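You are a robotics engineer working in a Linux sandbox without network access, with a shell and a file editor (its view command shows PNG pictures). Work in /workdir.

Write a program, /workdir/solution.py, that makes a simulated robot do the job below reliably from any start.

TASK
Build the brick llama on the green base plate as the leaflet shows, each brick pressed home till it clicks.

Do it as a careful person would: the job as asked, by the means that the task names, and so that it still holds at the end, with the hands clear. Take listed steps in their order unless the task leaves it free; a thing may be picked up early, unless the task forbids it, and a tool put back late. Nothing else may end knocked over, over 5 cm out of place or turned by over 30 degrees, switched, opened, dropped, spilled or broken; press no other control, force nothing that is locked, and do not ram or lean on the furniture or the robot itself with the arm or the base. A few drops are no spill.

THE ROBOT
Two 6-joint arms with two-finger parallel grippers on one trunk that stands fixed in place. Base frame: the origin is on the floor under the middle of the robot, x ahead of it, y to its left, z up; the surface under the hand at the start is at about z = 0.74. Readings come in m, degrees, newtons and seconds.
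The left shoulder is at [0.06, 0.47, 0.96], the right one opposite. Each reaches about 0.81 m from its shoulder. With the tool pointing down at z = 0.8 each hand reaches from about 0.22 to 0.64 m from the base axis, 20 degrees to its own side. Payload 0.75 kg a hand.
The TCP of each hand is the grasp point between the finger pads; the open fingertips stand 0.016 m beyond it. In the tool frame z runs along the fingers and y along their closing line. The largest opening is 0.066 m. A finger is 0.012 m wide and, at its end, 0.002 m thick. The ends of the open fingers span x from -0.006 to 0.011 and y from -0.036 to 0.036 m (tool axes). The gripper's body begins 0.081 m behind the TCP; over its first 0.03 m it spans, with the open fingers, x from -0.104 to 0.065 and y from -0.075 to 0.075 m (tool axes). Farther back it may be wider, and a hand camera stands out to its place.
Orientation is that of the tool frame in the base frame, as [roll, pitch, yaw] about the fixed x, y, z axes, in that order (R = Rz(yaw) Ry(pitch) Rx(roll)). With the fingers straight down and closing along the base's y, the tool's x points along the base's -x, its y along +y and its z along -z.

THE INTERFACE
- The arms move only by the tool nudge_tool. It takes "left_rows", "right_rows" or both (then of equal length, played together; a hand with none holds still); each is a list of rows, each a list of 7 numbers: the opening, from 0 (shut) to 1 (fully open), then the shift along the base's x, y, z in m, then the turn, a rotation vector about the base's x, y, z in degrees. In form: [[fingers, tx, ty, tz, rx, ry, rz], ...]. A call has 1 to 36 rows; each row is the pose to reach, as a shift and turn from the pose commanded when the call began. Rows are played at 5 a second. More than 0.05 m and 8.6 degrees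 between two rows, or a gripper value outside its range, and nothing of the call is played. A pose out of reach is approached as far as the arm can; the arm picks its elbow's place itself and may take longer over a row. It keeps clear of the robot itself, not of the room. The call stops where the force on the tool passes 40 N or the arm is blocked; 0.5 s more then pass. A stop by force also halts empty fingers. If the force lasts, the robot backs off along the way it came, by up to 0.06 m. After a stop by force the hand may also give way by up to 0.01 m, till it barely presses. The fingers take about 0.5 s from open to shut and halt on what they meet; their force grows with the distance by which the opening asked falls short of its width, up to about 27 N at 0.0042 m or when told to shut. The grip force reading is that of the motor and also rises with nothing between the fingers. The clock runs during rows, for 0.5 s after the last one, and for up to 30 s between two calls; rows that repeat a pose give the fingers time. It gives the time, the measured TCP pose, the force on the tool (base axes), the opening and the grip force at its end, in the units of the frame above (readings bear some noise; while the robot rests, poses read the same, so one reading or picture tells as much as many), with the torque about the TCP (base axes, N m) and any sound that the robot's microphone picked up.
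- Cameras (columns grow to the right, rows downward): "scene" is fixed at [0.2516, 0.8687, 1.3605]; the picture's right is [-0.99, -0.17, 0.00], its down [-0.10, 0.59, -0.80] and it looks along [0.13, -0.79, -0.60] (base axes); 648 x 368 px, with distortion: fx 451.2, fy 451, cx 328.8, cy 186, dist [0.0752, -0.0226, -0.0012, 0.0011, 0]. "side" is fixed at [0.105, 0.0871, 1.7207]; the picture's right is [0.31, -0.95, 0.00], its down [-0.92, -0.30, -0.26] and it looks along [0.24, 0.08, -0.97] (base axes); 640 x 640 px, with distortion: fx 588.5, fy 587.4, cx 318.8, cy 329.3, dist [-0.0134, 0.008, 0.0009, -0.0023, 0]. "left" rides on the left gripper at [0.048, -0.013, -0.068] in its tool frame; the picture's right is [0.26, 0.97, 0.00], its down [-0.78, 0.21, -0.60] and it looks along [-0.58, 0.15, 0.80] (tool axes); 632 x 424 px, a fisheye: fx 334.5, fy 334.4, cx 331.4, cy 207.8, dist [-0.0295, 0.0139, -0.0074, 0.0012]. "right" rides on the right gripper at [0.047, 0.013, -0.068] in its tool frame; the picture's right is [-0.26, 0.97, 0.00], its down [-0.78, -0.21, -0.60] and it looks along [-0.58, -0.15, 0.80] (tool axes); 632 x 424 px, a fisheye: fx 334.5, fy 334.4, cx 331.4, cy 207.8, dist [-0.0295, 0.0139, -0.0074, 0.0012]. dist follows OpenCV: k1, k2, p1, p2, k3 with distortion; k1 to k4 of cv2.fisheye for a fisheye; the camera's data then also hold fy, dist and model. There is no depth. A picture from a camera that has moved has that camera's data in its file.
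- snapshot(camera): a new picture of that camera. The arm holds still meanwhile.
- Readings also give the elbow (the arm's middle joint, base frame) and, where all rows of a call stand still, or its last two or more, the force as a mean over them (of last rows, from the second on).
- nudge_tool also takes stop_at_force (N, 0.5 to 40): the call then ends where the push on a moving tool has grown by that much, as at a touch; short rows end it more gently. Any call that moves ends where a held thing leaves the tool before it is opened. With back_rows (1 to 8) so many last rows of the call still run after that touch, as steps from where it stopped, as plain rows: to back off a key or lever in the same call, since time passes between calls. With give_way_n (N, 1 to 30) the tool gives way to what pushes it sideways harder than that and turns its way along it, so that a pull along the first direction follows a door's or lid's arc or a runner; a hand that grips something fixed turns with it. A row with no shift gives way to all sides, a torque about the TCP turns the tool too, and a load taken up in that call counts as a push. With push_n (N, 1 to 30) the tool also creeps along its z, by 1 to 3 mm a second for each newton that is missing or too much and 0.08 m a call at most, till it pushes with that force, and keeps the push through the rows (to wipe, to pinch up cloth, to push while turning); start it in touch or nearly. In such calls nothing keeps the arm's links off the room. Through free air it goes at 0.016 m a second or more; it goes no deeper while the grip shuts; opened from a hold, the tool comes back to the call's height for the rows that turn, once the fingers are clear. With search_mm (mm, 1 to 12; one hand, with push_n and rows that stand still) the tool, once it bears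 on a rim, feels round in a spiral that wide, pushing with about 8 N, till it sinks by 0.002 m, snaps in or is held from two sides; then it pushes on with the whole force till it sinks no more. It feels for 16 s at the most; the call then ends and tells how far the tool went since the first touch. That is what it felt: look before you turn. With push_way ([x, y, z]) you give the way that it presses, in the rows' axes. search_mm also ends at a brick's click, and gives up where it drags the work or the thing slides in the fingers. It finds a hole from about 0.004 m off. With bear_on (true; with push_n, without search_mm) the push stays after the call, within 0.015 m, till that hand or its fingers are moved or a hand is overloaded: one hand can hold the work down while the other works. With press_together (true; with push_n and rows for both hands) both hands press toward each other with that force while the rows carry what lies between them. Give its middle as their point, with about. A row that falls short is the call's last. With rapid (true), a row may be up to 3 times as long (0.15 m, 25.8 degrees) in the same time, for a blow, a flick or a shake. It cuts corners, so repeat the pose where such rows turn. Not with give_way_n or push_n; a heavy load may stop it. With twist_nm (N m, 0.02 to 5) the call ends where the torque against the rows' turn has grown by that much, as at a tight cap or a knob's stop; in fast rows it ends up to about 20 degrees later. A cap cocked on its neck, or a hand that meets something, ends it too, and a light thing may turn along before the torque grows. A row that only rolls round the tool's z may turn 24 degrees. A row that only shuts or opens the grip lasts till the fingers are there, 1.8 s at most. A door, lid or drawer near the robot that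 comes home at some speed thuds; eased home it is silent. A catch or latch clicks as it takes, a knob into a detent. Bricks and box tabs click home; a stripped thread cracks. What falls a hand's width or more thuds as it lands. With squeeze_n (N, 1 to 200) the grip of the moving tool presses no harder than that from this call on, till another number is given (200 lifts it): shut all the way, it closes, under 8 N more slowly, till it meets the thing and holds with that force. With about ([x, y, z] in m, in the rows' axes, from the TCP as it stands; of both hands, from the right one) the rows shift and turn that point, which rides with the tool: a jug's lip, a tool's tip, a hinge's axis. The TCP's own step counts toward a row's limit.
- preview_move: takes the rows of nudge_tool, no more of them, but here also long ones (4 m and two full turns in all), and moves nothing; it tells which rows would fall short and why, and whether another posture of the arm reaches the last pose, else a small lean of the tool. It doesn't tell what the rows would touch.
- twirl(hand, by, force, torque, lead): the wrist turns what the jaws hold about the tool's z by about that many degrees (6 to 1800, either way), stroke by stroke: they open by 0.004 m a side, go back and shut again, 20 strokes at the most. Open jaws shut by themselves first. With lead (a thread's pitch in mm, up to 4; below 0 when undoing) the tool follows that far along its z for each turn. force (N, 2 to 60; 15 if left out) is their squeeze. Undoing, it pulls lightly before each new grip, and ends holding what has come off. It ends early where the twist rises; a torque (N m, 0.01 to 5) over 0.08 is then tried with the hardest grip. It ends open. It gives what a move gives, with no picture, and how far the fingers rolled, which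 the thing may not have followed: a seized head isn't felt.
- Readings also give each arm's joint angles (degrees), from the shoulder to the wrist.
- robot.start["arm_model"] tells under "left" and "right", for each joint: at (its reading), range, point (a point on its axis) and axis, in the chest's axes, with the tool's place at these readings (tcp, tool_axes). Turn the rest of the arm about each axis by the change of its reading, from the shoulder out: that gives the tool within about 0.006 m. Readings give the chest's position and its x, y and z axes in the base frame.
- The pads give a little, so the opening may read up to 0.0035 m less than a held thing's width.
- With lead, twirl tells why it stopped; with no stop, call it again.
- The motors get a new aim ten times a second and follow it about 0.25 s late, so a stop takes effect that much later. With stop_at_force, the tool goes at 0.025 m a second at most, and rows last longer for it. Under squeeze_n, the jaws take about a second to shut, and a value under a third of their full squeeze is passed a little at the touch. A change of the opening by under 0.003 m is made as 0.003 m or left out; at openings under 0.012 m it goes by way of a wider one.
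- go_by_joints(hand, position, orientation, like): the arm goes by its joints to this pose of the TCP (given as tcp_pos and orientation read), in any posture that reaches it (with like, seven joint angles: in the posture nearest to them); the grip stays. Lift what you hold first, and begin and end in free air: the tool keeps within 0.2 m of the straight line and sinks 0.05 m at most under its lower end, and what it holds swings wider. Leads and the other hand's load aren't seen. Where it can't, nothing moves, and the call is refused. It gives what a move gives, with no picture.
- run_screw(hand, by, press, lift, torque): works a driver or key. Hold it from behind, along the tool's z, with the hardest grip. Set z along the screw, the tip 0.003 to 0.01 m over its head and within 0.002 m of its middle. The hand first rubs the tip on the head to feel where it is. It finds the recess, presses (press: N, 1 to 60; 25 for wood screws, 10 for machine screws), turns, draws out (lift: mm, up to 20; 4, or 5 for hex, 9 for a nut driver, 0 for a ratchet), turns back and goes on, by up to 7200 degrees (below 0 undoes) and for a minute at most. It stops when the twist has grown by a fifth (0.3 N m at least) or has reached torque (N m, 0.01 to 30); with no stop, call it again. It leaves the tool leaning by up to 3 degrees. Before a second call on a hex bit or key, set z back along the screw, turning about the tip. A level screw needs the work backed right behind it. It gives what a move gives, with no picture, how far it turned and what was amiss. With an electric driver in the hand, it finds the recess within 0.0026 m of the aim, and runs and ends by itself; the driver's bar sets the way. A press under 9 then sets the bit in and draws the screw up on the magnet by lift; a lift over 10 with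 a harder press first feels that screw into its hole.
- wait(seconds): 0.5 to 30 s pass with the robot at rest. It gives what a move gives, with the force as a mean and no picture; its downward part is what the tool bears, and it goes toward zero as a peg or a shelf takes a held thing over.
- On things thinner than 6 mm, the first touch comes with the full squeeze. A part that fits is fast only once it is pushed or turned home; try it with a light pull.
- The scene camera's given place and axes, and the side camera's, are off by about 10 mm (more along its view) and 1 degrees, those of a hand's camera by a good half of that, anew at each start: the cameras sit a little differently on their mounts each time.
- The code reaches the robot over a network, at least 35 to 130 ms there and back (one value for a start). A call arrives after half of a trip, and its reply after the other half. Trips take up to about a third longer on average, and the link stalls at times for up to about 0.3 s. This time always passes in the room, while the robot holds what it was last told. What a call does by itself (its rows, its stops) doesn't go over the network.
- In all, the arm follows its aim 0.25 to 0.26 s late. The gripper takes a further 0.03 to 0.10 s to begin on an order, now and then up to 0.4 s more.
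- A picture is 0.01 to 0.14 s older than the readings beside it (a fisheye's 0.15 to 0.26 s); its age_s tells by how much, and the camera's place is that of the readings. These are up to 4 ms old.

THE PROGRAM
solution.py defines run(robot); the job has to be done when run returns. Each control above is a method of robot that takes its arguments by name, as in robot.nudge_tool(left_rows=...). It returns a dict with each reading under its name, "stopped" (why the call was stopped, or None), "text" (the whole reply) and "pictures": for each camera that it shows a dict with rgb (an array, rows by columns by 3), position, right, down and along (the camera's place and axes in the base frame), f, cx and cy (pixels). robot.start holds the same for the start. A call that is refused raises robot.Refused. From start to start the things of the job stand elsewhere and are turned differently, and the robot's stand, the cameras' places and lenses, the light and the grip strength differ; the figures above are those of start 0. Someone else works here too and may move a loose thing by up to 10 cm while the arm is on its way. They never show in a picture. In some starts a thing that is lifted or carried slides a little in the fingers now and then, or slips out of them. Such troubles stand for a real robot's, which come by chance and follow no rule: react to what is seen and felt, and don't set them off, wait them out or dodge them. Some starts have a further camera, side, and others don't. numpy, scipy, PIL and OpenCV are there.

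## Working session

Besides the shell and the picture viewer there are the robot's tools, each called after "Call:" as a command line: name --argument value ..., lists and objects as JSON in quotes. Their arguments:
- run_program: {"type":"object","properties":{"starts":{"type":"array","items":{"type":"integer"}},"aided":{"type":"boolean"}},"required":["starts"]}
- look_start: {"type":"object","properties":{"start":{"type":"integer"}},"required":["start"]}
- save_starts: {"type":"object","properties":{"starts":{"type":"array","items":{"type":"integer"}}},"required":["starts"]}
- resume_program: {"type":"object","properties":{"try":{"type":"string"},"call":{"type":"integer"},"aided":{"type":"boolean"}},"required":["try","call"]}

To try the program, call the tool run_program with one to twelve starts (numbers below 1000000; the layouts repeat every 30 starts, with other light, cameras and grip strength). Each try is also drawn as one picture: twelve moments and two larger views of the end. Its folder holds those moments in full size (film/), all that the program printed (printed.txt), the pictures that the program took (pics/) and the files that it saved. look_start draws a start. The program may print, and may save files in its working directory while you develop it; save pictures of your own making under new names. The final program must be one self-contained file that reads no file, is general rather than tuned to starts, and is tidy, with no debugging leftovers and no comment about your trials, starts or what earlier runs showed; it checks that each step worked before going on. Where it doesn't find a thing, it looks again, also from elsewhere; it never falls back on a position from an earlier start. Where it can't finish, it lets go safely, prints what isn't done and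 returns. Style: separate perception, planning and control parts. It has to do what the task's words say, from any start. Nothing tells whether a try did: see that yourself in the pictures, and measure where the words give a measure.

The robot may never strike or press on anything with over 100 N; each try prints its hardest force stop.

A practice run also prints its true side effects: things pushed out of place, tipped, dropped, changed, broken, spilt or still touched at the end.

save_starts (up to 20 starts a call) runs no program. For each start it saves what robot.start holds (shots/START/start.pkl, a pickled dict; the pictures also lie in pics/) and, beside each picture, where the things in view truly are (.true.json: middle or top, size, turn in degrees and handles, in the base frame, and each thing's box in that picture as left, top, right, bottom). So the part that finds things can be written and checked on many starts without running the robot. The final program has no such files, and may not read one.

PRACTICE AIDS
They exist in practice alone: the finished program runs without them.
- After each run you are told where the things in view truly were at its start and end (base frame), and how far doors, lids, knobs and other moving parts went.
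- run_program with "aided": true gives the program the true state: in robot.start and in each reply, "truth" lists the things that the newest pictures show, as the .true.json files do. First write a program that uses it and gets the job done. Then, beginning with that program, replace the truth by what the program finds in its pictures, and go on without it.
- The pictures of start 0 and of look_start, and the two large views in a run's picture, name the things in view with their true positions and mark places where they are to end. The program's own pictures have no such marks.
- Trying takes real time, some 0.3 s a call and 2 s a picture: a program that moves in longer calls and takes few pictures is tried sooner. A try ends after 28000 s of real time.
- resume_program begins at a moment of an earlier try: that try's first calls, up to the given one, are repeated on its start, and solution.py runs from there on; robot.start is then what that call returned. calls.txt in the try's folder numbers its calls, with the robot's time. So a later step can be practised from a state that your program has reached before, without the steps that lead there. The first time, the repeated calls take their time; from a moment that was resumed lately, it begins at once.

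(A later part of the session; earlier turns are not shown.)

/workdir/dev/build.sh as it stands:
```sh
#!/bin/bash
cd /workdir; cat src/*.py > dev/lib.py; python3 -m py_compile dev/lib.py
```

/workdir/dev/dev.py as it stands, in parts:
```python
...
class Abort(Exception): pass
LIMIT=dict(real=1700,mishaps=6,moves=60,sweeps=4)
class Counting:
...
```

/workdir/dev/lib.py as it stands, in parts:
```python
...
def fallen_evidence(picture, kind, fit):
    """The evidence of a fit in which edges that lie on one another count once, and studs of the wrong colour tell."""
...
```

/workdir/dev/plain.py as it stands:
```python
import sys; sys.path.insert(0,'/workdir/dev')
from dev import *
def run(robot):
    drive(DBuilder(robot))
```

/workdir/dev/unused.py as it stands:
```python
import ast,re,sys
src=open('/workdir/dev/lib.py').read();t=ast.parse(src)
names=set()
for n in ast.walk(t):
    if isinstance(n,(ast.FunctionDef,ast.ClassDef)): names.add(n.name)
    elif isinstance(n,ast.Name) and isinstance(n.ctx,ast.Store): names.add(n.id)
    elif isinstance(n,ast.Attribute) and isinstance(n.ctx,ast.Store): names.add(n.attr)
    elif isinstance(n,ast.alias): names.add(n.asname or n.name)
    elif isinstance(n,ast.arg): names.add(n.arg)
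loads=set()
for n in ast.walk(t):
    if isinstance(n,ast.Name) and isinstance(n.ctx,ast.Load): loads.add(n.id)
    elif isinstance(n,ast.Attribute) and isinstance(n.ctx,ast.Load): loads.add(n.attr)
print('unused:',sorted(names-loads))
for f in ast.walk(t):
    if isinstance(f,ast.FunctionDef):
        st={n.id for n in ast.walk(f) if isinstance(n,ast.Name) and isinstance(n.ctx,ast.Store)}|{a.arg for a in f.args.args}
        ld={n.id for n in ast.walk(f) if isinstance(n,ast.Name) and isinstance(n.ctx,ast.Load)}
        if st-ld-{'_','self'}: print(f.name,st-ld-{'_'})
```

```bash
cat /tmp/a.txt /tmp/b.txt | cut -c1-250; ps aux | grep t69 | head
```

```text
133 83 L12 16s brown 1x2 [275. 308. 749.] t91 q0.68 e27 v0.65 [False]
048_start133 done 19s
t33 36 L4 54s brown 1x2 [328. 192. 765.] t179 q0.70 e33 v0.32 [False]
t33 53 L6 75s white slope [362.  -6. 761.] t140 q0.83 e102 v0.78 [False]
t33 56 L6 24s white slope [336. -84. 762.] t140 q0.85 e109 v0.72 [False]
t33 59 L6 26s white slope [322. -84. 762.] t139 q0.78 e87 v0.72 [False]
t52 7 L1 28s brown 2x2 [512.  78. 768.] t179 q0.80 e102 v0.65; white slope [434. 271. 762.] t145 q0.49 e22 v0.43 [False, False]
t52 10 L1 38s brown 2x2 [541.  -0. 760.] t89 q0.67 e56 v0.66 [False]
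t52 11 L1 45s brown 2x2 [541.  -1. 760.] t89 q0.53 e49 v0.68 [False]
t52 12 L1 49s brown 2x2 [540.  -1. 761.] t90 q0.66 e51 v0.60 [False]
t52 13 L1 45s brown 2x2 [541.  -1. 761.] t89 q0.77 e50 v0.45 [False]
t52 14 L1 47s brown 2x2 [542.   0. 760.] t90 q0.84 e57 v0.42 [False]
036_start52 done 47s
046_start125 done 60s
038_start67 done 20s
t54 3 L0 22s white 2x2 [431. 180. 763.] t90 q0.78 e35 v0.76 [False]
t54 6 L0 14s white 2x2 [423. 183. 771.] t174 q0.83 e94 v0.79 [False]
t54 9 L0 19s white 2x2 [422. 183. 770.] t180 q0.85 e114 v0.67; white 2x2 [624.  -2. 764.] t179 q0.48 e38 v0.34; yellow round [425.  40. 761.] t90 q0.60 e32 v0.75 [False, False, False]
t54 10 L0 27s white 2x2 [422. 183. 769.] t180 q0.83 e95 v0.55; yellow round [426.  40. 760.] t89 q0.58 e35 v0.74 [False, False]
t54 11 L0 27s white 2x2 [422. 183. 769.] t180 q0.78 e102 v0.40; yellow round [426.  40. 761.] t90 q0.53 e36 v0.84 [False, False]
t54 14 L0 18s white slope [364.  82. 762.] t91 q0.65 e33 v0.76; yellow round [426.  39. 761.] t89 q0.62 e32 v0.71 [False, False]
t54 17 L0 15s beige 2x3 [360. 239. 769.] t90 q0.60 e39 v0.78 [False]
t54 18 L0 19s white 2x2 [422. 183. 770.] t180 q0.81 e105 v0.70; beige 2x3 [359. 238. 770.] t90 q0.56 e37 v0.79 [False, False]
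035_start54 done 19s
agent    12839  0.0  0.0   7696  3124 ?        S    10:47   0:00 timeout 1500 python3 t69.py 048_start133:18 036_start33:10 039_start72:8 044_start114:8
agent    13288  0.0  0.0   4320  2648 ?        S    11:07   0:00 grep t69
```

```bash
cd /workdir && sh dev/build.sh && awk 'length>120' dev/lib.py; python3 dev/unused.py; cp dev/lib.py dev/cand_053.py
sed -i 's/^LIMIT=dict(real=1700,mishaps=6,moves=60,sweeps=4)/LIMIT=dict(real=3500,mishaps=14,moves=70,sweeps=14)/' dev/dev.py; cp dev/plain.py solution.py; cat dev/stat.py | head -30
```

```text
unused: ['_', '__init__', '__str__']
import sys,glob,re
from collections import Counter,defaultdict
# compact statistics of logged runs: landings and presses per step, maximum force, odd lines
for run in sys.argv[1:]:
  for f in sorted(glob.glob('/workdir/runs/%s_*/notes.txt'%run)):
    L=open(f).read().split('\n');out=[];odd=[];cur=None;fmax=0
    for l in L:
        m=re.match(r'c\d+ t\d+ r\d+ (\w+) (.*?) (step \d+|stage) lean (\S+) skew (\S+)',l)
        if m:
            cur=dict(n=m.group(3).replace('step ','') if m.group(2)!='PLATE' else 'P',side=m.group(1)[0],looks=0,press=0,k=m.group(2));out.append(cur)
        elif re.match(r'  #\d+',l) and cur: cur['looks']+=1
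        elif l.startswith('    press'):
            cur['press']+=1;fmax=max(fmax,float(re.findall(r'[-\d.]+',l)[3]))
        elif 'pop' in l or 'thud' in l or 'stopped' in l or l.startswith(('Mishap','The','sweep')) or 'reach' in l: odd.append((cur and cur['n'],l.strip()[:110]))
        elif l.startswith('    held'):
            v=[float(x) for x in l.split('moved')[1].split()];q=float(re.search(r'q([\d.]+)',l).group(1))
            if q<0.33 or max(map(abs,v[:3]))>4.5 or max(map(abs,v[3:]))>8: odd.append((cur['n'],l.strip()))
    print(f.split('/')[-2],'F%.0f'%fmax,' '.join('%s:%d/%d'%(c['n'],c['looks']-c['press']-1,c['press']) for c in out if c['n'] not in('stage','P') and (c['looks']-c['press']-1>2 or c['press']>2 or c['looks']==0)),[l for l in L if l.startswith('misfit')][0][7:40] if any(l.startswith('misfit') for l in L) else '')
    for o in odd[:8]: print('    ',*o)
```

Call:
run_program --starts '[146,150,151,152,153,154,155,156,157,158]'

```text
start 146: the program ran to its end; ended at 864 s after 382 calls; force stops 0; side effects: none; picture: runs/053_start146/film.png
truly, at the start (base frame, m): green base plate middle [0.421, 0.057, 0.751], turned 57.0 degrees; brown two-by-two brick middle [0.288, 0.123, 0.758], turned -107.0 degrees; brown two-by-two brick middle [0.3, -0.189, 0.756], turned 95.0 degrees; white two-by-two brick middle [0.438, -0.144, 0.758], turned -178.0 degrees; white two-by-two brick middle [0.538, -0.094, 0.758], turned 68.0 degrees; white two-by-six brick middle [0.583, 0.238, 0.758], turned 70.0 degrees; white two-by-two sloped brick middle [0.298, 0.305, 0.758], turned -7.0 degrees; red two-by-two brick middle [0.391, 0.322, 0.757], turned 13.0 degrees; white two-by-three brick middle [0.541, 0.08, 0.758],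 turned 49.0 degrees; yellow round brick middle [0.287, -0.041, 0.758], turned 64.0 degrees; pink two-by-two brick middle [0.533, 0.005, 0.758], turned -27.0 degrees; white two-by-two brick middle [0.378, 0.2, 0.758], turned -42.0 degrees; beige two-by-three brick middle [0.527, -0.145, 0.758], turned 177.0 degrees; white two-by-two sloped brick middle [0.442, 0.192, 0.758], turned -123.0 degrees; brown one-by-two brick middle [0.521, 0.174, 0.758], turned 71.0 degrees; folded teal t-shirt middle [0.455, -0.34, 0.771], turned -89.0 degrees
truly, at the end (base frame, m): green base plate middle [0.42, 0.056, 0.751], turned 56.0 degrees; brown two-by-two brick middle [0.429, 0.069, 0.764], turned -124.0 degrees; brown two-by-two brick middle [0.393, 0.016, 0.764], turned 146.0 degrees; white two-by-two brick middle [0.429, 0.069, 0.783], turned -124.0 degrees; white two-by-two brick middle [0.437, 0.083, 0.86], turned 56.0 degrees; white two-by-six brick middle [0.411, 0.043, 0.803], turned 56.0 degrees; white two-by-two sloped brick middle [0.393, 0.016, 0.822], turned -124.0 degrees; red two-by-two brick middle [0.411, 0.043, 0.822], turned -124.0 degrees; white two-by-three brick middle [0.433, 0.076, 0.822], turned 56.0 degrees; yellow round brick middle [0.411, 0.043, 0.841], turned 56.0 degrees; pink two-by-two brick middle [0.437, 0.083, 0.841], turned -34.0 degrees; white two-by-two brick middle [0.393, 0.016, 0.783], turned -34.0 degrees; beige two-by-three brick middle [0.441, 0.09, 0.879], turned -124.0 degrees; white two-by-two sloped brick middle [0.446, 0.097, 0.898], turned 56.0 degrees; brown one-by-two brick middle [0.432, 0.077, 0.899], turned -34.0 degrees; tennis ball middle [0.435, 0.403, 0.778], turned 86.0 degrees
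moves 19 pics 95 pops 0 looks 2 real 1890
DONE 14

start 150: the program ran to its end; ended at 769 s after 351 calls; force stops 0; side effects: none; picture: runs/053_start150/film.png
truly, at the start (base frame, m): green base plate middle [0.509, 0.143, 0.751], turned 171.0 degrees; brown two-by-two brick middle [0.399, 0.068, 0.758], turned -172.0 degrees; brown two-by-two brick middle [0.36, 0.121, 0.758], turned 7.0 degrees; white two-by-two brick middle [0.282, -0.053, 0.758], turned 20.0 degrees; white two-by-two brick middle [0.461, -0.059, 0.758], turned -169.0 degrees; white two-by-six brick middle [0.484, 0.274, 0.758], turned 88.0 degrees; white two-by-two sloped brick middle [0.341, 0.238, 0.758], turned -89.0 degrees; red two-by-two brick middle [0.568, 0.225, 0.758], turned -22.0 degrees; white two-by-three brick middle [0.566, -0.081, 0.758], turned 69.0 degrees; yellow round brick middle [0.287, 0.06, 0.758], turned -114.0 degrees; pink two-by-two brick middle [0.331, 0.294, 0.758], turned 152.0 degrees; white two-by-two brick middle [0.431, 0.406, 0.756], turned 171.0 degrees; beige two-by-three brick middle [0.567, 0.008, 0.758], turned 119.0 degrees; white two-by-two sloped brick middle [0.273, 0.419, 0.752], turned 176.0 degrees; brown one-by-two brick middle [0.413, 0.325, 0.758], turned -163.0 degrees; blue play board middle [0.565, 0.15, 0.743], turned -90.0 degrees
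truly, at the end (base frame, m): green base plate middle [0.511, 0.142, 0.751], turned 171.0 degrees; brown two-by-two brick middle [0.558, 0.135, 0.764], turned -99.0 degrees; brown two-by-two brick middle [0.495, 0.145, 0.764], turned 81.0 degrees; white two-by-two brick middle [0.495, 0.145, 0.783], turned 81.0 degrees; white two-by-two brick middle [0.479, 0.147, 0.86], turned -98.0 degrees; white two-by-six brick middle [0.527, 0.14, 0.803], turned 171.0 degrees; white two-by-two sloped brick middle [0.463, 0.149, 0.898], turned 172.0 degrees; red two-by-two brick middle [0.527, 0.14, 0.822], turned -8.0 degrees; white two-by-three brick middle [0.487, 0.146, 0.822], turned 171.0 degrees; yellow round brick middle [0.527, 0.14, 0.841], turned -98.0 degrees; pink two-by-two brick middle [0.479, 0.147, 0.841], turned 172.0 degrees; white two-by-two brick middle [0.558, 0.135, 0.783], turned 171.0 degrees; beige two-by-three brick middle [0.471, 0.148, 0.879], turned 172.0 degrees; white two-by-two sloped brick middle [0.558, 0.135, 0.822], turned -9.0 degrees; brown one-by-two brick middle [0.487, 0.146, 0.899], turned 82.0 degrees; tennis ball middle [0.442, 0.523, 0.778], turned 102.0 degrees
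moves 17 pics 89 pops 0 looks 2 real 1733
DONE 14

start 151: the program ran to its end; ended at 818 s after 386 calls; force stops 0; side effects: none; picture: runs/053_start151/film.png
truly, at the start (base frame, m): green base plate middle [0.501, 0.057, 0.751], turned 96.0 degrees; brown two-by-two brick middle [0.592, 0.072, 0.758], turned -23.0 degrees; brown two-by-two brick middle [0.407, 0.058, 0.758], turned 99.0 degrees; white two-by-two brick middle [0.56, 0.182, 0.758], turned 169.0 degrees; white two-by-two brick middle [0.315, 0.004, 0.758], turned -41.0 degrees; white two-by-six brick middle [0.534, 0.295, 0.758], turned 89.0 degrees; white two-by-two sloped brick middle [0.329, 0.066, 0.758], turned -53.0 degrees; red two-by-two brick middle [0.509, 0.177, 0.758], turned -10.0 degrees; white two-by-three brick middle [0.477, -0.081, 0.758], turned 52.0 degrees; yellow round brick middle [0.556, -0.116, 0.758], turned 177.0 degrees; pink two-by-two brick middle [0.612, 0.268, 0.758], turned 155.0 degrees; white two-by-two brick middle [0.436, 0.178, 0.758], turned -33.0 degrees; beige two-by-three brick middle [0.351, 0.147, 0.758], turned -177.0 degrees; white two-by-two sloped brick middle [0.325, 0.316, 0.758], turned 31.0 degrees; brown one-by-two brick middle [0.3, 0.262, 0.758], turned 174.0 degrees; tennis ball middle [0.432, 0.45, 0.778], turned 103.0 degrees
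truly, at the end (base frame, m): green base plate middle [0.419, 0.253, 0.751], turned 1.0 degrees; brown two-by-two brick middle [0.371, 0.252, 0.764], turned -89.0 degrees; brown two-by-two brick middle [0.435, 0.253, 0.764], turned 1.0 degrees; white two-by-two brick middle [0.45, 0.253, 0.86], turned -179.0 degrees; white two-by-two brick middle [0.435, 0.253, 0.783], turned 1.0 degrees; white two-by-six brick middle [0.403, 0.253, 0.803], turned -179.0 degrees; white two-by-two sloped brick middle [0.466, 0.253, 0.899], turned 1.0 degrees; red two-by-two brick middle [0.403, 0.253, 0.822], turned 1.0 degrees; white two-by-three brick middle [0.443, 0.253, 0.822], turned -179.0 degrees; yellow round brick middle [0.402, 0.253, 0.841], turned -89.0 degrees; pink two-by-two brick middle [0.451, 0.253, 0.841], turned -179.0 degrees; white two-by-two brick middle [0.371, 0.252, 0.783], turned 1.0 degrees; beige two-by-three brick middle [0.458, 0.253, 0.879], turned -179.0 degrees; white two-by-two sloped brick middle [0.371, 0.252, 0.822], turned -179.0 degrees; brown one-by-two brick middle [0.443, 0.253, 0.899], turned 91.0 degrees; tennis ball middle [0.432, 0.45, 0.778], turned 103.0 degrees
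moves 18 pics 102 pops 1 looks 2 real 1908
DONE 14

start 152: the program ran to its end; ended at 817 s after 369 calls; force stops 0; side effects: none; picture: runs/053_start152/film.png
truly, at the start (base frame, m): green base plate middle [0.513, -0.009, 0.751], turned -122.0 degrees; brown two-by-two brick middle [0.302, -0.001, 0.758], turned 100.0 degrees; brown two-by-two brick middle [0.322, -0.076, 0.758], turned -147.0 degrees; white two-by-two brick middle [0.353, 0.022, 0.758], turned 7.0 degrees; white two-by-two brick middle [0.386, -0.117, 0.758], turned 88.0 degrees; white two-by-six brick middle [0.478, 0.224, 0.758], turned 163.0 degrees; white two-by-two sloped brick middle [0.48, 0.118, 0.758], turned 160.0 degrees; red two-by-two brick middle [0.292, 0.126, 0.758], turned -71.0 degrees; white two-by-three brick middle [0.482, -0.155, 0.758], turned 16.0 degrees; yellow round brick middle [0.409, 0.088, 0.758], turned 8.0 degrees; pink two-by-two brick middle [0.349, 0.232, 0.758], turned 94.0 degrees; white two-by-two brick middle [0.587, 0.116, 0.758], turned 133.0 degrees; beige two-by-three brick middle [0.383, -0.056, 0.758], turned -74.0 degrees; white two-by-two sloped brick middle [0.407, 0.04, 0.758], turned -174.0 degrees; brown one-by-two brick middle [0.284, 0.269, 0.752], turned 156.0 degrees; tennis ball middle [0.462, 0.37, 0.778], turned 98.0 degrees
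truly, at the end (base frame, m): green base plate middle [0.356, 0.133, 0.751], turned -135.0 degrees; brown two-by-two brick middle [0.39, 0.167, 0.764], turned 135.0 degrees; brown two-by-two brick middle [0.345, 0.122, 0.764], turned -135.0 degrees; white two-by-two brick middle [0.39, 0.167, 0.783], turned 45.0 degrees; white two-by-two brick middle [0.333, 0.111, 0.86], turned 45.0 degrees; white two-by-six brick middle [0.367, 0.145, 0.803], turned 45.0 degrees; white two-by-two sloped brick middle [0.39, 0.167, 0.822], turned 45.0 degrees; red two-by-two brick middle [0.367, 0.145, 0.822], turned -135.0 degrees; white two-by-three brick middle [0.339, 0.117, 0.822], turned 45.0 degrees; yellow round brick middle [0.367, 0.145, 0.841], turned 45.0 degrees; pink two-by-two brick middle [0.333, 0.111, 0.841], turned 135.0 degrees; white two-by-two brick middle [0.345, 0.122, 0.783], turned 135.0 degrees; beige two-by-three brick middle [0.327, 0.105, 0.879], turned -135.0 degrees; white two-by-two sloped brick middle [0.321, 0.1, 0.899], turned -135.0 degrees; brown one-by-two brick middle [0.338, 0.117, 0.899], turned 135.0 degrees; folded teal t-shirt middle [0.455, -0.39, 0.771], turned -89.0 degrees
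moves 19 pics 92 pops 0 looks 2 real 1829
DONE 14

start 153: the program ran to its end; ended at 882 s after 428 calls; force stops 0; side effects: none; picture: runs/053_start153/film.png
truly, at the start (base frame, m): green base plate middle [0.43, 0.066, 0.751], turned -90.0 degrees; brown two-by-two brick middle [0.503, -0.022, 0.758], turned 73.0 degrees; brown two-by-two brick middle [0.327, -0.047, 0.758], turned -40.0 degrees; white two-by-two brick middle [0.284, 0.032, 0.758], turned 177.0 degrees; white two-by-two brick middle [0.421, -0.167, 0.758], turned 12.0 degrees; white two-by-six brick middle [0.457, 0.226, 0.758], turned 174.0 degrees; white two-by-two sloped brick middle [0.588, 0.109, 0.758], turned 106.0 degrees; red two-by-two brick middle [0.53, 0.133, 0.758], turned 164.0 degrees; white two-by-three brick middle [0.565, 0.21, 0.758], turned -97.0 degrees; yellow round brick middle [0.271, -0.018, 0.758], turned -163.0 degrees; pink two-by-two brick middle [0.575, 0.273, 0.758], turned 29.0 degrees; white two-by-two brick middle [0.556, 0.022, 0.758], turned -79.0 degrees; beige two-by-three brick middle [0.489, -0.125, 0.758], turned -133.0 degrees; white two-by-two sloped brick middle [0.277, 0.099, 0.758], turned -110.0 degrees; brown one-by-two brick middle [0.326, 0.192, 0.758], turned 65.0 degrees; folded teal t-shirt middle [0.455, -0.34, 0.771], turned -89.0 degrees
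truly, at the end (base frame, m): green base plate middle [0.43, 0.067, 0.751], turned -89.0 degrees; brown two-by-two brick middle [0.431, 0.019, 0.764], turned 91.0 degrees; brown two-by-two brick middle [0.43, 0.083, 0.764], turned -89.0 degrees; white two-by-two brick middle [0.43, 0.083, 0.783], turned -179.0 degrees; white two-by-two brick middle [0.431, 0.019, 0.783], turned -89.0 degrees; white two-by-six brick middle [0.43, 0.051, 0.802], turned 91.0 degrees; white two-by-two sloped brick middle [0.43, 0.115, 0.899], turned 90.0 degrees; red two-by-two brick middle [0.43, 0.051, 0.822], turned 91.0 degrees; white two-by-three brick middle [0.43, 0.091, 0.822], turned -89.0 degrees; yellow round brick middle [0.43, 0.051, 0.841], turned -179.0 degrees; pink two-by-two brick middle [0.43, 0.099, 0.841], turned 1.0 degrees; white two-by-two brick middle [0.43, 0.099, 0.86], turned -89.0 degrees; beige two-by-three brick middle [0.43, 0.107, 0.879], turned -90.0 degrees; white two-by-two sloped brick middle [0.431, 0.019, 0.822], turned -89.0 degrees; brown one-by-two brick middle [0.43, 0.091, 0.899], turned -180.0 degrees; folded teal t-shirt middle [0.455, -0.34, 0.771], turned -89.0 degrees
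moves 18 pics 120 pops 1 looks 3 real 2016
Mishap: the beige 2x3 is not in the fingers.
DONE 14

start 154: the program ran to its end; ended at 948 s after 414 calls; force stops 0; side effects: none; picture: runs/053_start154/film.png
truly, at the start (base frame, m): green base plate middle [0.456, 0.016, 0.751], turned -91.0 degrees; brown two-by-two brick middle [0.579, -0.197, 0.758], turned -87.0 degrees; brown two-by-two brick middle [0.454, -0.175, 0.758], turned -145.0 degrees; white two-by-two brick middle [0.552, -0.029, 0.758], turned -48.0 degrees; white two-by-two brick middle [0.363, -0.092, 0.758], turned 1.0 degrees; white two-by-six brick middle [0.555, 0.17, 0.758], turned -112.0 degrees; white two-by-two sloped brick middle [0.328, 0.088, 0.758], turned 6.0 degrees; red two-by-two brick middle [0.376, 0.257, 0.758], turned 158.0 degrees; white two-by-three brick middle [0.527, -0.115, 0.758], turned 17.0 degrees; yellow round brick middle [0.289, -0.164, 0.758], turned -104.0 degrees; pink two-by-two brick middle [0.283, -0.083, 0.758], turned 99.0 degrees; white two-by-two brick middle [0.325, 0.01, 0.758], turned -179.0 degrees; beige two-by-three brick middle [0.431, -0.108, 0.758], turned -177.0 degrees; white two-by-two sloped brick middle [0.356, -0.041, 0.758], turned 105.0 degrees; brown one-by-two brick middle [0.397, 0.189, 0.758], turned 38.0 degrees; blue play board middle [0.568, 0.018, 0.743], turned -90.0 degrees
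truly, at the end (base frame, m): green base plate middle [0.43, 0.082, 0.751], turned -121.0 degrees; brown two-by-two brick middle [0.405, 0.041, 0.764], turned -31.0 degrees; brown two-by-two brick middle [0.439, 0.095, 0.764], turned 59.0 degrees; white two-by-two brick middle [0.447, 0.109, 0.86], turned -31.0 degrees; white two-by-two brick middle [0.405, 0.041, 0.783], turned -31.0 degrees; white two-by-six brick middle [0.422, 0.068, 0.803], turned -121.0 degrees; white two-by-two sloped brick middle [0.405, 0.041, 0.822], turned -121.0 degrees; red two-by-two brick middle [0.422, 0.068, 0.822], turned 149.0 degrees; white two-by-three brick middle [0.443, 0.102, 0.822], turned 59.0 degrees; yellow round brick middle [0.422, 0.068, 0.841], turned -121.0 degrees; pink two-by-two brick middle [0.447, 0.109, 0.841], turned 149.0 degrees; white two-by-two brick middle [0.439, 0.095, 0.783], turned -121.0 degrees; beige two-by-three brick middle [0.451, 0.116, 0.879], turned 59.0 degrees; white two-by-two sloped brick middle [0.455, 0.123, 0.898], turned 59.0 degrees; brown one-by-two brick middle [0.442, 0.103, 0.899], turned 149.0 degrees; folded teal t-shirt middle [0.455, -0.39, 0.771], turned -89.0 degrees
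truly, parts that move: linen box right latch turns from 0 (shut) to 120 (open) degrees: 118 at the start, 118 to 118 on the way, 118 at the end
moves 20 pics 105 pops 0 looks 2 real 1996
DONE 14

start 155: the program ran to its end; ended at 955 s after 428 calls; force stops 0; side effects: none; picture: runs/053_start155/film.png
truly, at the start (base frame, m): green base plate middle [0.418, 0.088, 0.751], turned 180.0 degrees; brown two-by-two brick middle [0.568, 0.161, 0.758], turned 61.0 degrees; brown two-by-two brick middle [0.467, 0.205, 0.758], turned 67.0 degrees; white two-by-two brick middle [0.5, 0.016, 0.758], turned 109.0 degrees; white two-by-two brick middle [0.403, 0.166, 0.758], turned -135.0 degrees; white two-by-six brick middle [0.554, 0.342, 0.758], turned 88.0 degrees; white two-by-two sloped brick middle [0.644, 0.114, 0.758], turned -174.0 degrees; red two-by-two brick middle [0.355, 0.42, 0.755], turned 38.0 degrees; white two-by-three brick middle [0.423, -0.052, 0.758], turned -58.0 degrees; yellow round brick middle [0.326, 0.158, 0.758], turned -135.0 degrees; pink two-by-two brick middle [0.426, 0.408, 0.756], turned 31.0 degrees; white two-by-two brick middle [0.612, 0.339, 0.758], turned -132.0 degrees; beige two-by-three brick middle [0.348, -0.119, 0.755], turned -61.0 degrees; white two-by-two sloped brick middle [0.371, 0.245, 0.758], turned -153.0 degrees; brown one-by-two brick middle [0.32, 0.295, 0.758], turned -116.0 degrees; blue play board middle [0.615, 0.15, 0.743], turned -90.0 degrees
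truly, at the end (base frame, m): green base plate middle [0.418, 0.088, 0.751], turned 180.0 degrees; brown two-by-two brick middle [0.466, 0.087, 0.764], turned 90.0 degrees; brown two-by-two brick middle [0.402, 0.088, 0.764], turned 0.0 degrees; white two-by-two brick middle [0.466, 0.087, 0.783], turned 90.0 degrees; white two-by-two brick middle [0.402, 0.088, 0.783], turned 180.0 degrees; white two-by-six brick middle [0.434, 0.087, 0.803], turned 180.0 degrees; white two-by-two sloped brick middle [0.37, 0.087, 0.899], turned -180.0 degrees; red two-by-two brick middle [0.434, 0.087, 0.822], turned -90.0 degrees; white two-by-three brick middle [0.394, 0.088, 0.822], turned 180.0 degrees; yellow round brick middle [0.434, 0.087, 0.841], turned 180.0 degrees; pink two-by-two brick middle [0.386, 0.088, 0.841], turned -90.0 degrees; white two-by-two brick middle [0.386, 0.088, 0.86], turned -180.0 degrees; beige two-by-three brick middle [0.378, 0.087, 0.879], turned 180.0 degrees; white two-by-two sloped brick middle [0.466, 0.087, 0.822], turned 0.0 degrees; brown one-by-two brick middle [0.394, 0.087, 0.899], turned -90.0 degrees; tennis ball middle [0.487, 0.537, 0.778], turned 88.0 degrees
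moves 17 pics 121 pops 2 looks 14 real 2205
DONE 14

start 156: the program ran to its end; ended at 844 s after 392 calls; force stops 0; side effects: none; picture: runs/053_start156/film.png
truly, at the start (base frame, m): green base plate middle [0.501, 0.021, 0.751], turned 154.0 degrees; brown two-by-two brick middle [0.368, -0.217, 0.758], turned -85.0 degrees; brown two-by-two brick middle [0.595, -0.092, 0.758], turned 111.0 degrees; white two-by-two brick middle [0.287, -0.244, 0.758], turned 112.0 degrees; white two-by-two brick middle [0.335, 0.018, 0.758], turned -158.0 degrees; white two-by-six brick middle [0.575, 0.171, 0.758], turned 139.0 degrees; white two-by-two sloped brick middle [0.478, 0.206, 0.758], turned -44.0 degrees; red two-by-two brick middle [0.351, 0.239, 0.758], turned 106.0 degrees; white two-by-three brick middle [0.512, -0.129, 0.758], turned -132.0 degrees; yellow round brick middle [0.378, 0.093, 0.758], turned -119.0 degrees; pink two-by-two brick middle [0.291, 0.16, 0.758], turned -106.0 degrees; white two-by-two brick middle [0.353, -0.098, 0.758], turned 132.0 degrees; beige two-by-three brick middle [0.275, 0.016, 0.758], turned -95.0 degrees; white two-by-two sloped brick middle [0.322, 0.083, 0.758], turned -8.0 degrees; brown one-by-two brick middle [0.398, 0.268, 0.755], turned 111.0 degrees; blue play board middle [0.566, 0.003, 0.743], turned -90.0 degrees
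truly, at the end (base frame, m): green base plate middle [0.439, 0.127, 0.751], turned 150.0 degrees; brown two-by-two brick middle [0.426, 0.135, 0.764], turned -30.0 degrees; brown two-by-two brick middle [0.481, 0.103, 0.764], turned 150.0 degrees; white two-by-two brick middle [0.411, 0.143, 0.86], turned 150.0 degrees; white two-by-two brick middle [0.426, 0.135, 0.783], turned -120.0 degrees; white two-by-six brick middle [0.453, 0.119, 0.803], turned 150.0 degrees; white two-by-two sloped brick middle [0.397, 0.151, 0.899], turned 150.0 degrees; red two-by-two brick middle [0.453, 0.119, 0.822], turned 150.0 degrees; white two-by-three brick middle [0.419, 0.139, 0.822], turned 150.0 degrees; yellow round brick middle [0.453, 0.119, 0.841], turned 150.0 degrees; pink two-by-two brick middle [0.412, 0.143, 0.841], turned -120.0 degrees; white two-by-two brick middle [0.481, 0.103, 0.783], turned 150.0 degrees; beige two-by-three brick middle [0.404, 0.147, 0.879], turned -30.0 degrees; white two-by-two sloped brick middle [0.481, 0.103, 0.822], turned -30.0 degrees; brown one-by-two brick middle [0.418, 0.139, 0.899], turned 60.0 degrees; folded teal t-shirt middle [0.455, -0.39, 0.771], turned -89.0 degrees
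truly, parts that move: linen box right latch turns from 0 (shut) to 120 (open) degrees: 118 at the start, 118 to 118 on the way, 118 at the end
moves 19 pics 102 pops 0 looks 2 real 2007
DONE 14

start 157: the program ran to its end; ended at 900 s after 412 calls; force stops 0; side effects: none; picture: runs/053_start157/film.png
truly, at the start (base frame, m): green base plate middle [0.443, 0.099, 0.751], turned -90.0 degrees; brown two-by-two brick middle [0.533, -0.017, 0.758], turned -17.0 degrees; brown two-by-two brick middle [0.571, -0.142, 0.758], turned -87.0 degrees; white two-by-two brick middle [0.326, 0.112, 0.758], turned 178.0 degrees; white two-by-two brick middle [0.553, 0.046, 0.758], turned -175.0 degrees; white two-by-six brick middle [0.501, 0.223, 0.758], turned -19.0 degrees; white two-by-two sloped brick middle [0.546, 0.137, 0.758], turned -118.0 degrees; red two-by-two brick middle [0.537, 0.311, 0.758], turned 178.0 degrees; white two-by-three brick middle [0.384, -0.114, 0.758], turned -111.0 degrees; yellow round brick middle [0.446, -0.12, 0.758], turned 22.0 degrees; pink two-by-two brick middle [0.324, 0.168, 0.758], turned -178.0 degrees; white two-by-two brick middle [0.274, 0.115, 0.758], turned -64.0 degrees; beige two-by-three brick middle [0.307, -0.095, 0.758], turned -116.0 degrees; white two-by-two sloped brick middle [0.411, 0.271, 0.758], turned -146.0 degrees; brown one-by-two brick middle [0.373, 0.348, 0.758], turned 36.0 degrees; folded teal t-shirt middle [0.455, -0.29, 0.771], turned -89.0 degrees
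truly, at the end (base frame, m): green base plate middle [0.442, 0.105, 0.751], turned -90.0 degrees; brown two-by-two brick middle [0.442, 0.057, 0.764], turned 0.0 degrees; brown two-by-two brick middle [0.442, 0.121, 0.764], turned 90.0 degrees; white two-by-two brick middle [0.442, 0.121, 0.783], turned -90.0 degrees; white two-by-two brick middle [0.442, 0.137, 0.86], turned -90.0 degrees; white two-by-six brick middle [0.442, 0.089, 0.803], turned -90.0 degrees; white two-by-two sloped brick middle [0.442, 0.153, 0.899], turned 90.0 degrees; red two-by-two brick middle [0.442, 0.089, 0.822], turned 180.0 degrees; white two-by-three brick middle [0.442, 0.129, 0.822], turned -90.0 degrees; yellow round brick middle [0.442, 0.089, 0.841], turned 180.0 degrees; pink two-by-two brick middle [0.442, 0.137, 0.841], turned -90.0 degrees; white two-by-two brick middle [0.442, 0.057, 0.783], turned -90.0 degrees; beige two-by-three brick middle [0.442, 0.145, 0.879], turned 90.0 degrees; white two-by-two sloped brick middle [0.442, 0.057, 0.822], turned -90.0 degrees; brown one-by-two brick middle [0.442, 0.129, 0.898], turned 0.0 degrees; tennis ball middle [0.463, 0.421, 0.778], turned 92.0 degrees
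moves 20 pics 106 pops 0 looks 3 real 2082
Mishap: the red 2x2 is not in the fingers.
DONE 14

start 158: the program ran to its end; ended at 795 s after 354 calls; force stops 0; side effects: none; picture: runs/053_start158/film.png
truly, at the start (base frame, m): green base plate middle [0.519, 0.193, 0.751], turned -78.0 degrees; brown two-by-two brick middle [0.509, 0.033, 0.758], turned 1.0 degrees; brown two-by-two brick middle [0.445, -0.087, 0.758], turned -117.0 degrees; white two-by-two brick middle [0.583, 0.026, 0.758], turned 1.0 degrees; white two-by-two brick middle [0.346, -0.069, 0.758], turned 61.0 degrees; white two-by-six brick middle [0.32, 0.104, 0.758], turned -157.0 degrees; white two-by-two sloped brick middle [0.414, 0.15, 0.758], turned -28.0 degrees; red two-by-two brick middle [0.486, 0.404, 0.757], turned -145.0 degrees; white two-by-three brick middle [0.424, 0.074, 0.758], turned -131.0 degrees; yellow round brick middle [0.415, 0.294, 0.758], turned -137.0 degrees; pink two-by-two brick middle [0.602, 0.211, 0.758], turned 147.0 degrees; white two-by-two brick middle [0.495, 0.315, 0.758], turned -164.0 degrees; beige two-by-three brick middle [0.354, 0.231, 0.758], turned 15.0 degrees; white two-by-two sloped brick middle [0.596, 0.147, 0.758], turned 85.0 degrees; brown one-by-two brick middle [0.323, 0.419, 0.752], turned 23.0 degrees; folded teal t-shirt middle [0.455, -0.24, 0.771], turned -89.0 degrees
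truly, at the end (base frame, m): green base plate middle [0.518, 0.196, 0.751], turned -79.0 degrees; brown two-by-two brick middle [0.515, 0.211, 0.764], turned 101.0 degrees; brown two-by-two brick middle [0.528, 0.149, 0.764], turned -169.0 degrees; white two-by-two brick middle [0.511, 0.227, 0.86], turned 11.0 degrees; white two-by-two brick middle [0.515, 0.211, 0.783], turned -78.0 degrees; white two-by-six brick middle [0.521, 0.18, 0.803], turned 101.0 degrees; white two-by-two sloped brick middle [0.528, 0.149, 0.822], turned -79.0 degrees; red two-by-two brick middle [0.521, 0.18, 0.822], turned -169.0 degrees; white two-by-three brick middle [0.513, 0.219, 0.822], turned -79.0 degrees; yellow round brick middle [0.521, 0.18, 0.841], turned -79.0 degrees; pink two-by-two brick middle [0.512, 0.227, 0.841], turned 11.0 degrees; white two-by-two brick middle [0.528, 0.149, 0.783], turned 101.0 degrees; beige two-by-three brick middle [0.51, 0.235, 0.879], turned -79.0 degrees; white two-by-two sloped brick middle [0.508, 0.243, 0.899], turned 101.0 degrees; brown one-by-two brick middle [0.513, 0.219, 0.899], turned 11.0 degrees; tennis ball middle [0.444, 0.538, 0.778], turned 94.0 degrees
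moves 18 pics 89 pops 0 looks 2 real 1814
DONE 14
```

```bash
cd /workdir && sh dev/build.sh && cmp dev/lib.py dev/cand_053.py; cp dev/lib.py solution.py; wc -l solution.py; python3 dev/stat.py 053
```

```text
2488 solution.py
053_start146 F21 0:3/1 3:3/3 7:3/1 ---- leaflet 0.664 missing [] n 1
053_start150 F31 2:1/3 3:1/3 5:4/1 ---- leaflet 0.664 missing [] n 1
053_start151 F26 1:8/5 4:3/1 ---- leaflet 0.704 missing [] n 1
     7 t557 press ['heard: click, pop, click']
053_start152 F30  ---- leaflet 0.660 missing [] n 1
053_start153 F28 6:16/17 7:3/2 ---- leaflet 0.648 missing [] n 1
     stage Mishap: the beige 2x3 is not in the fingers.
     stage sweep c343 missing ['beige 2x3'] True
     12 t799 relax ['heard: pop']
053_start154 F20 6:6/6 9:3/1 ---- leaflet 0.664 missing [] n 1
053_start155 F28 0:4/2 10:10/12 ---- leaflet 0.716 missing ['red 
     None sweep c32 missing ['red 2x2'] True
     6 sweep c213 missing ['brown 1x2'] True
     10 t722 relax ['heard: pop']
     10 t734 land ['heard: click, pop']
053_start156 F32 2:4/4 4:4/4 10:4/4 ---- leaflet 0.656 missing [] n 1
053_start157 F23 5:-1/0 6:5/5 11:5/3 ---- leaflet 0.668 missing [] n 1
     5 Mishap: the red 2x2 is not in the fingers.
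     5 sweep c171 missing ['red 2x2'] True
053_start158 F21 9:3/2 ---- leaflet 0.664 missing [] n 1
```

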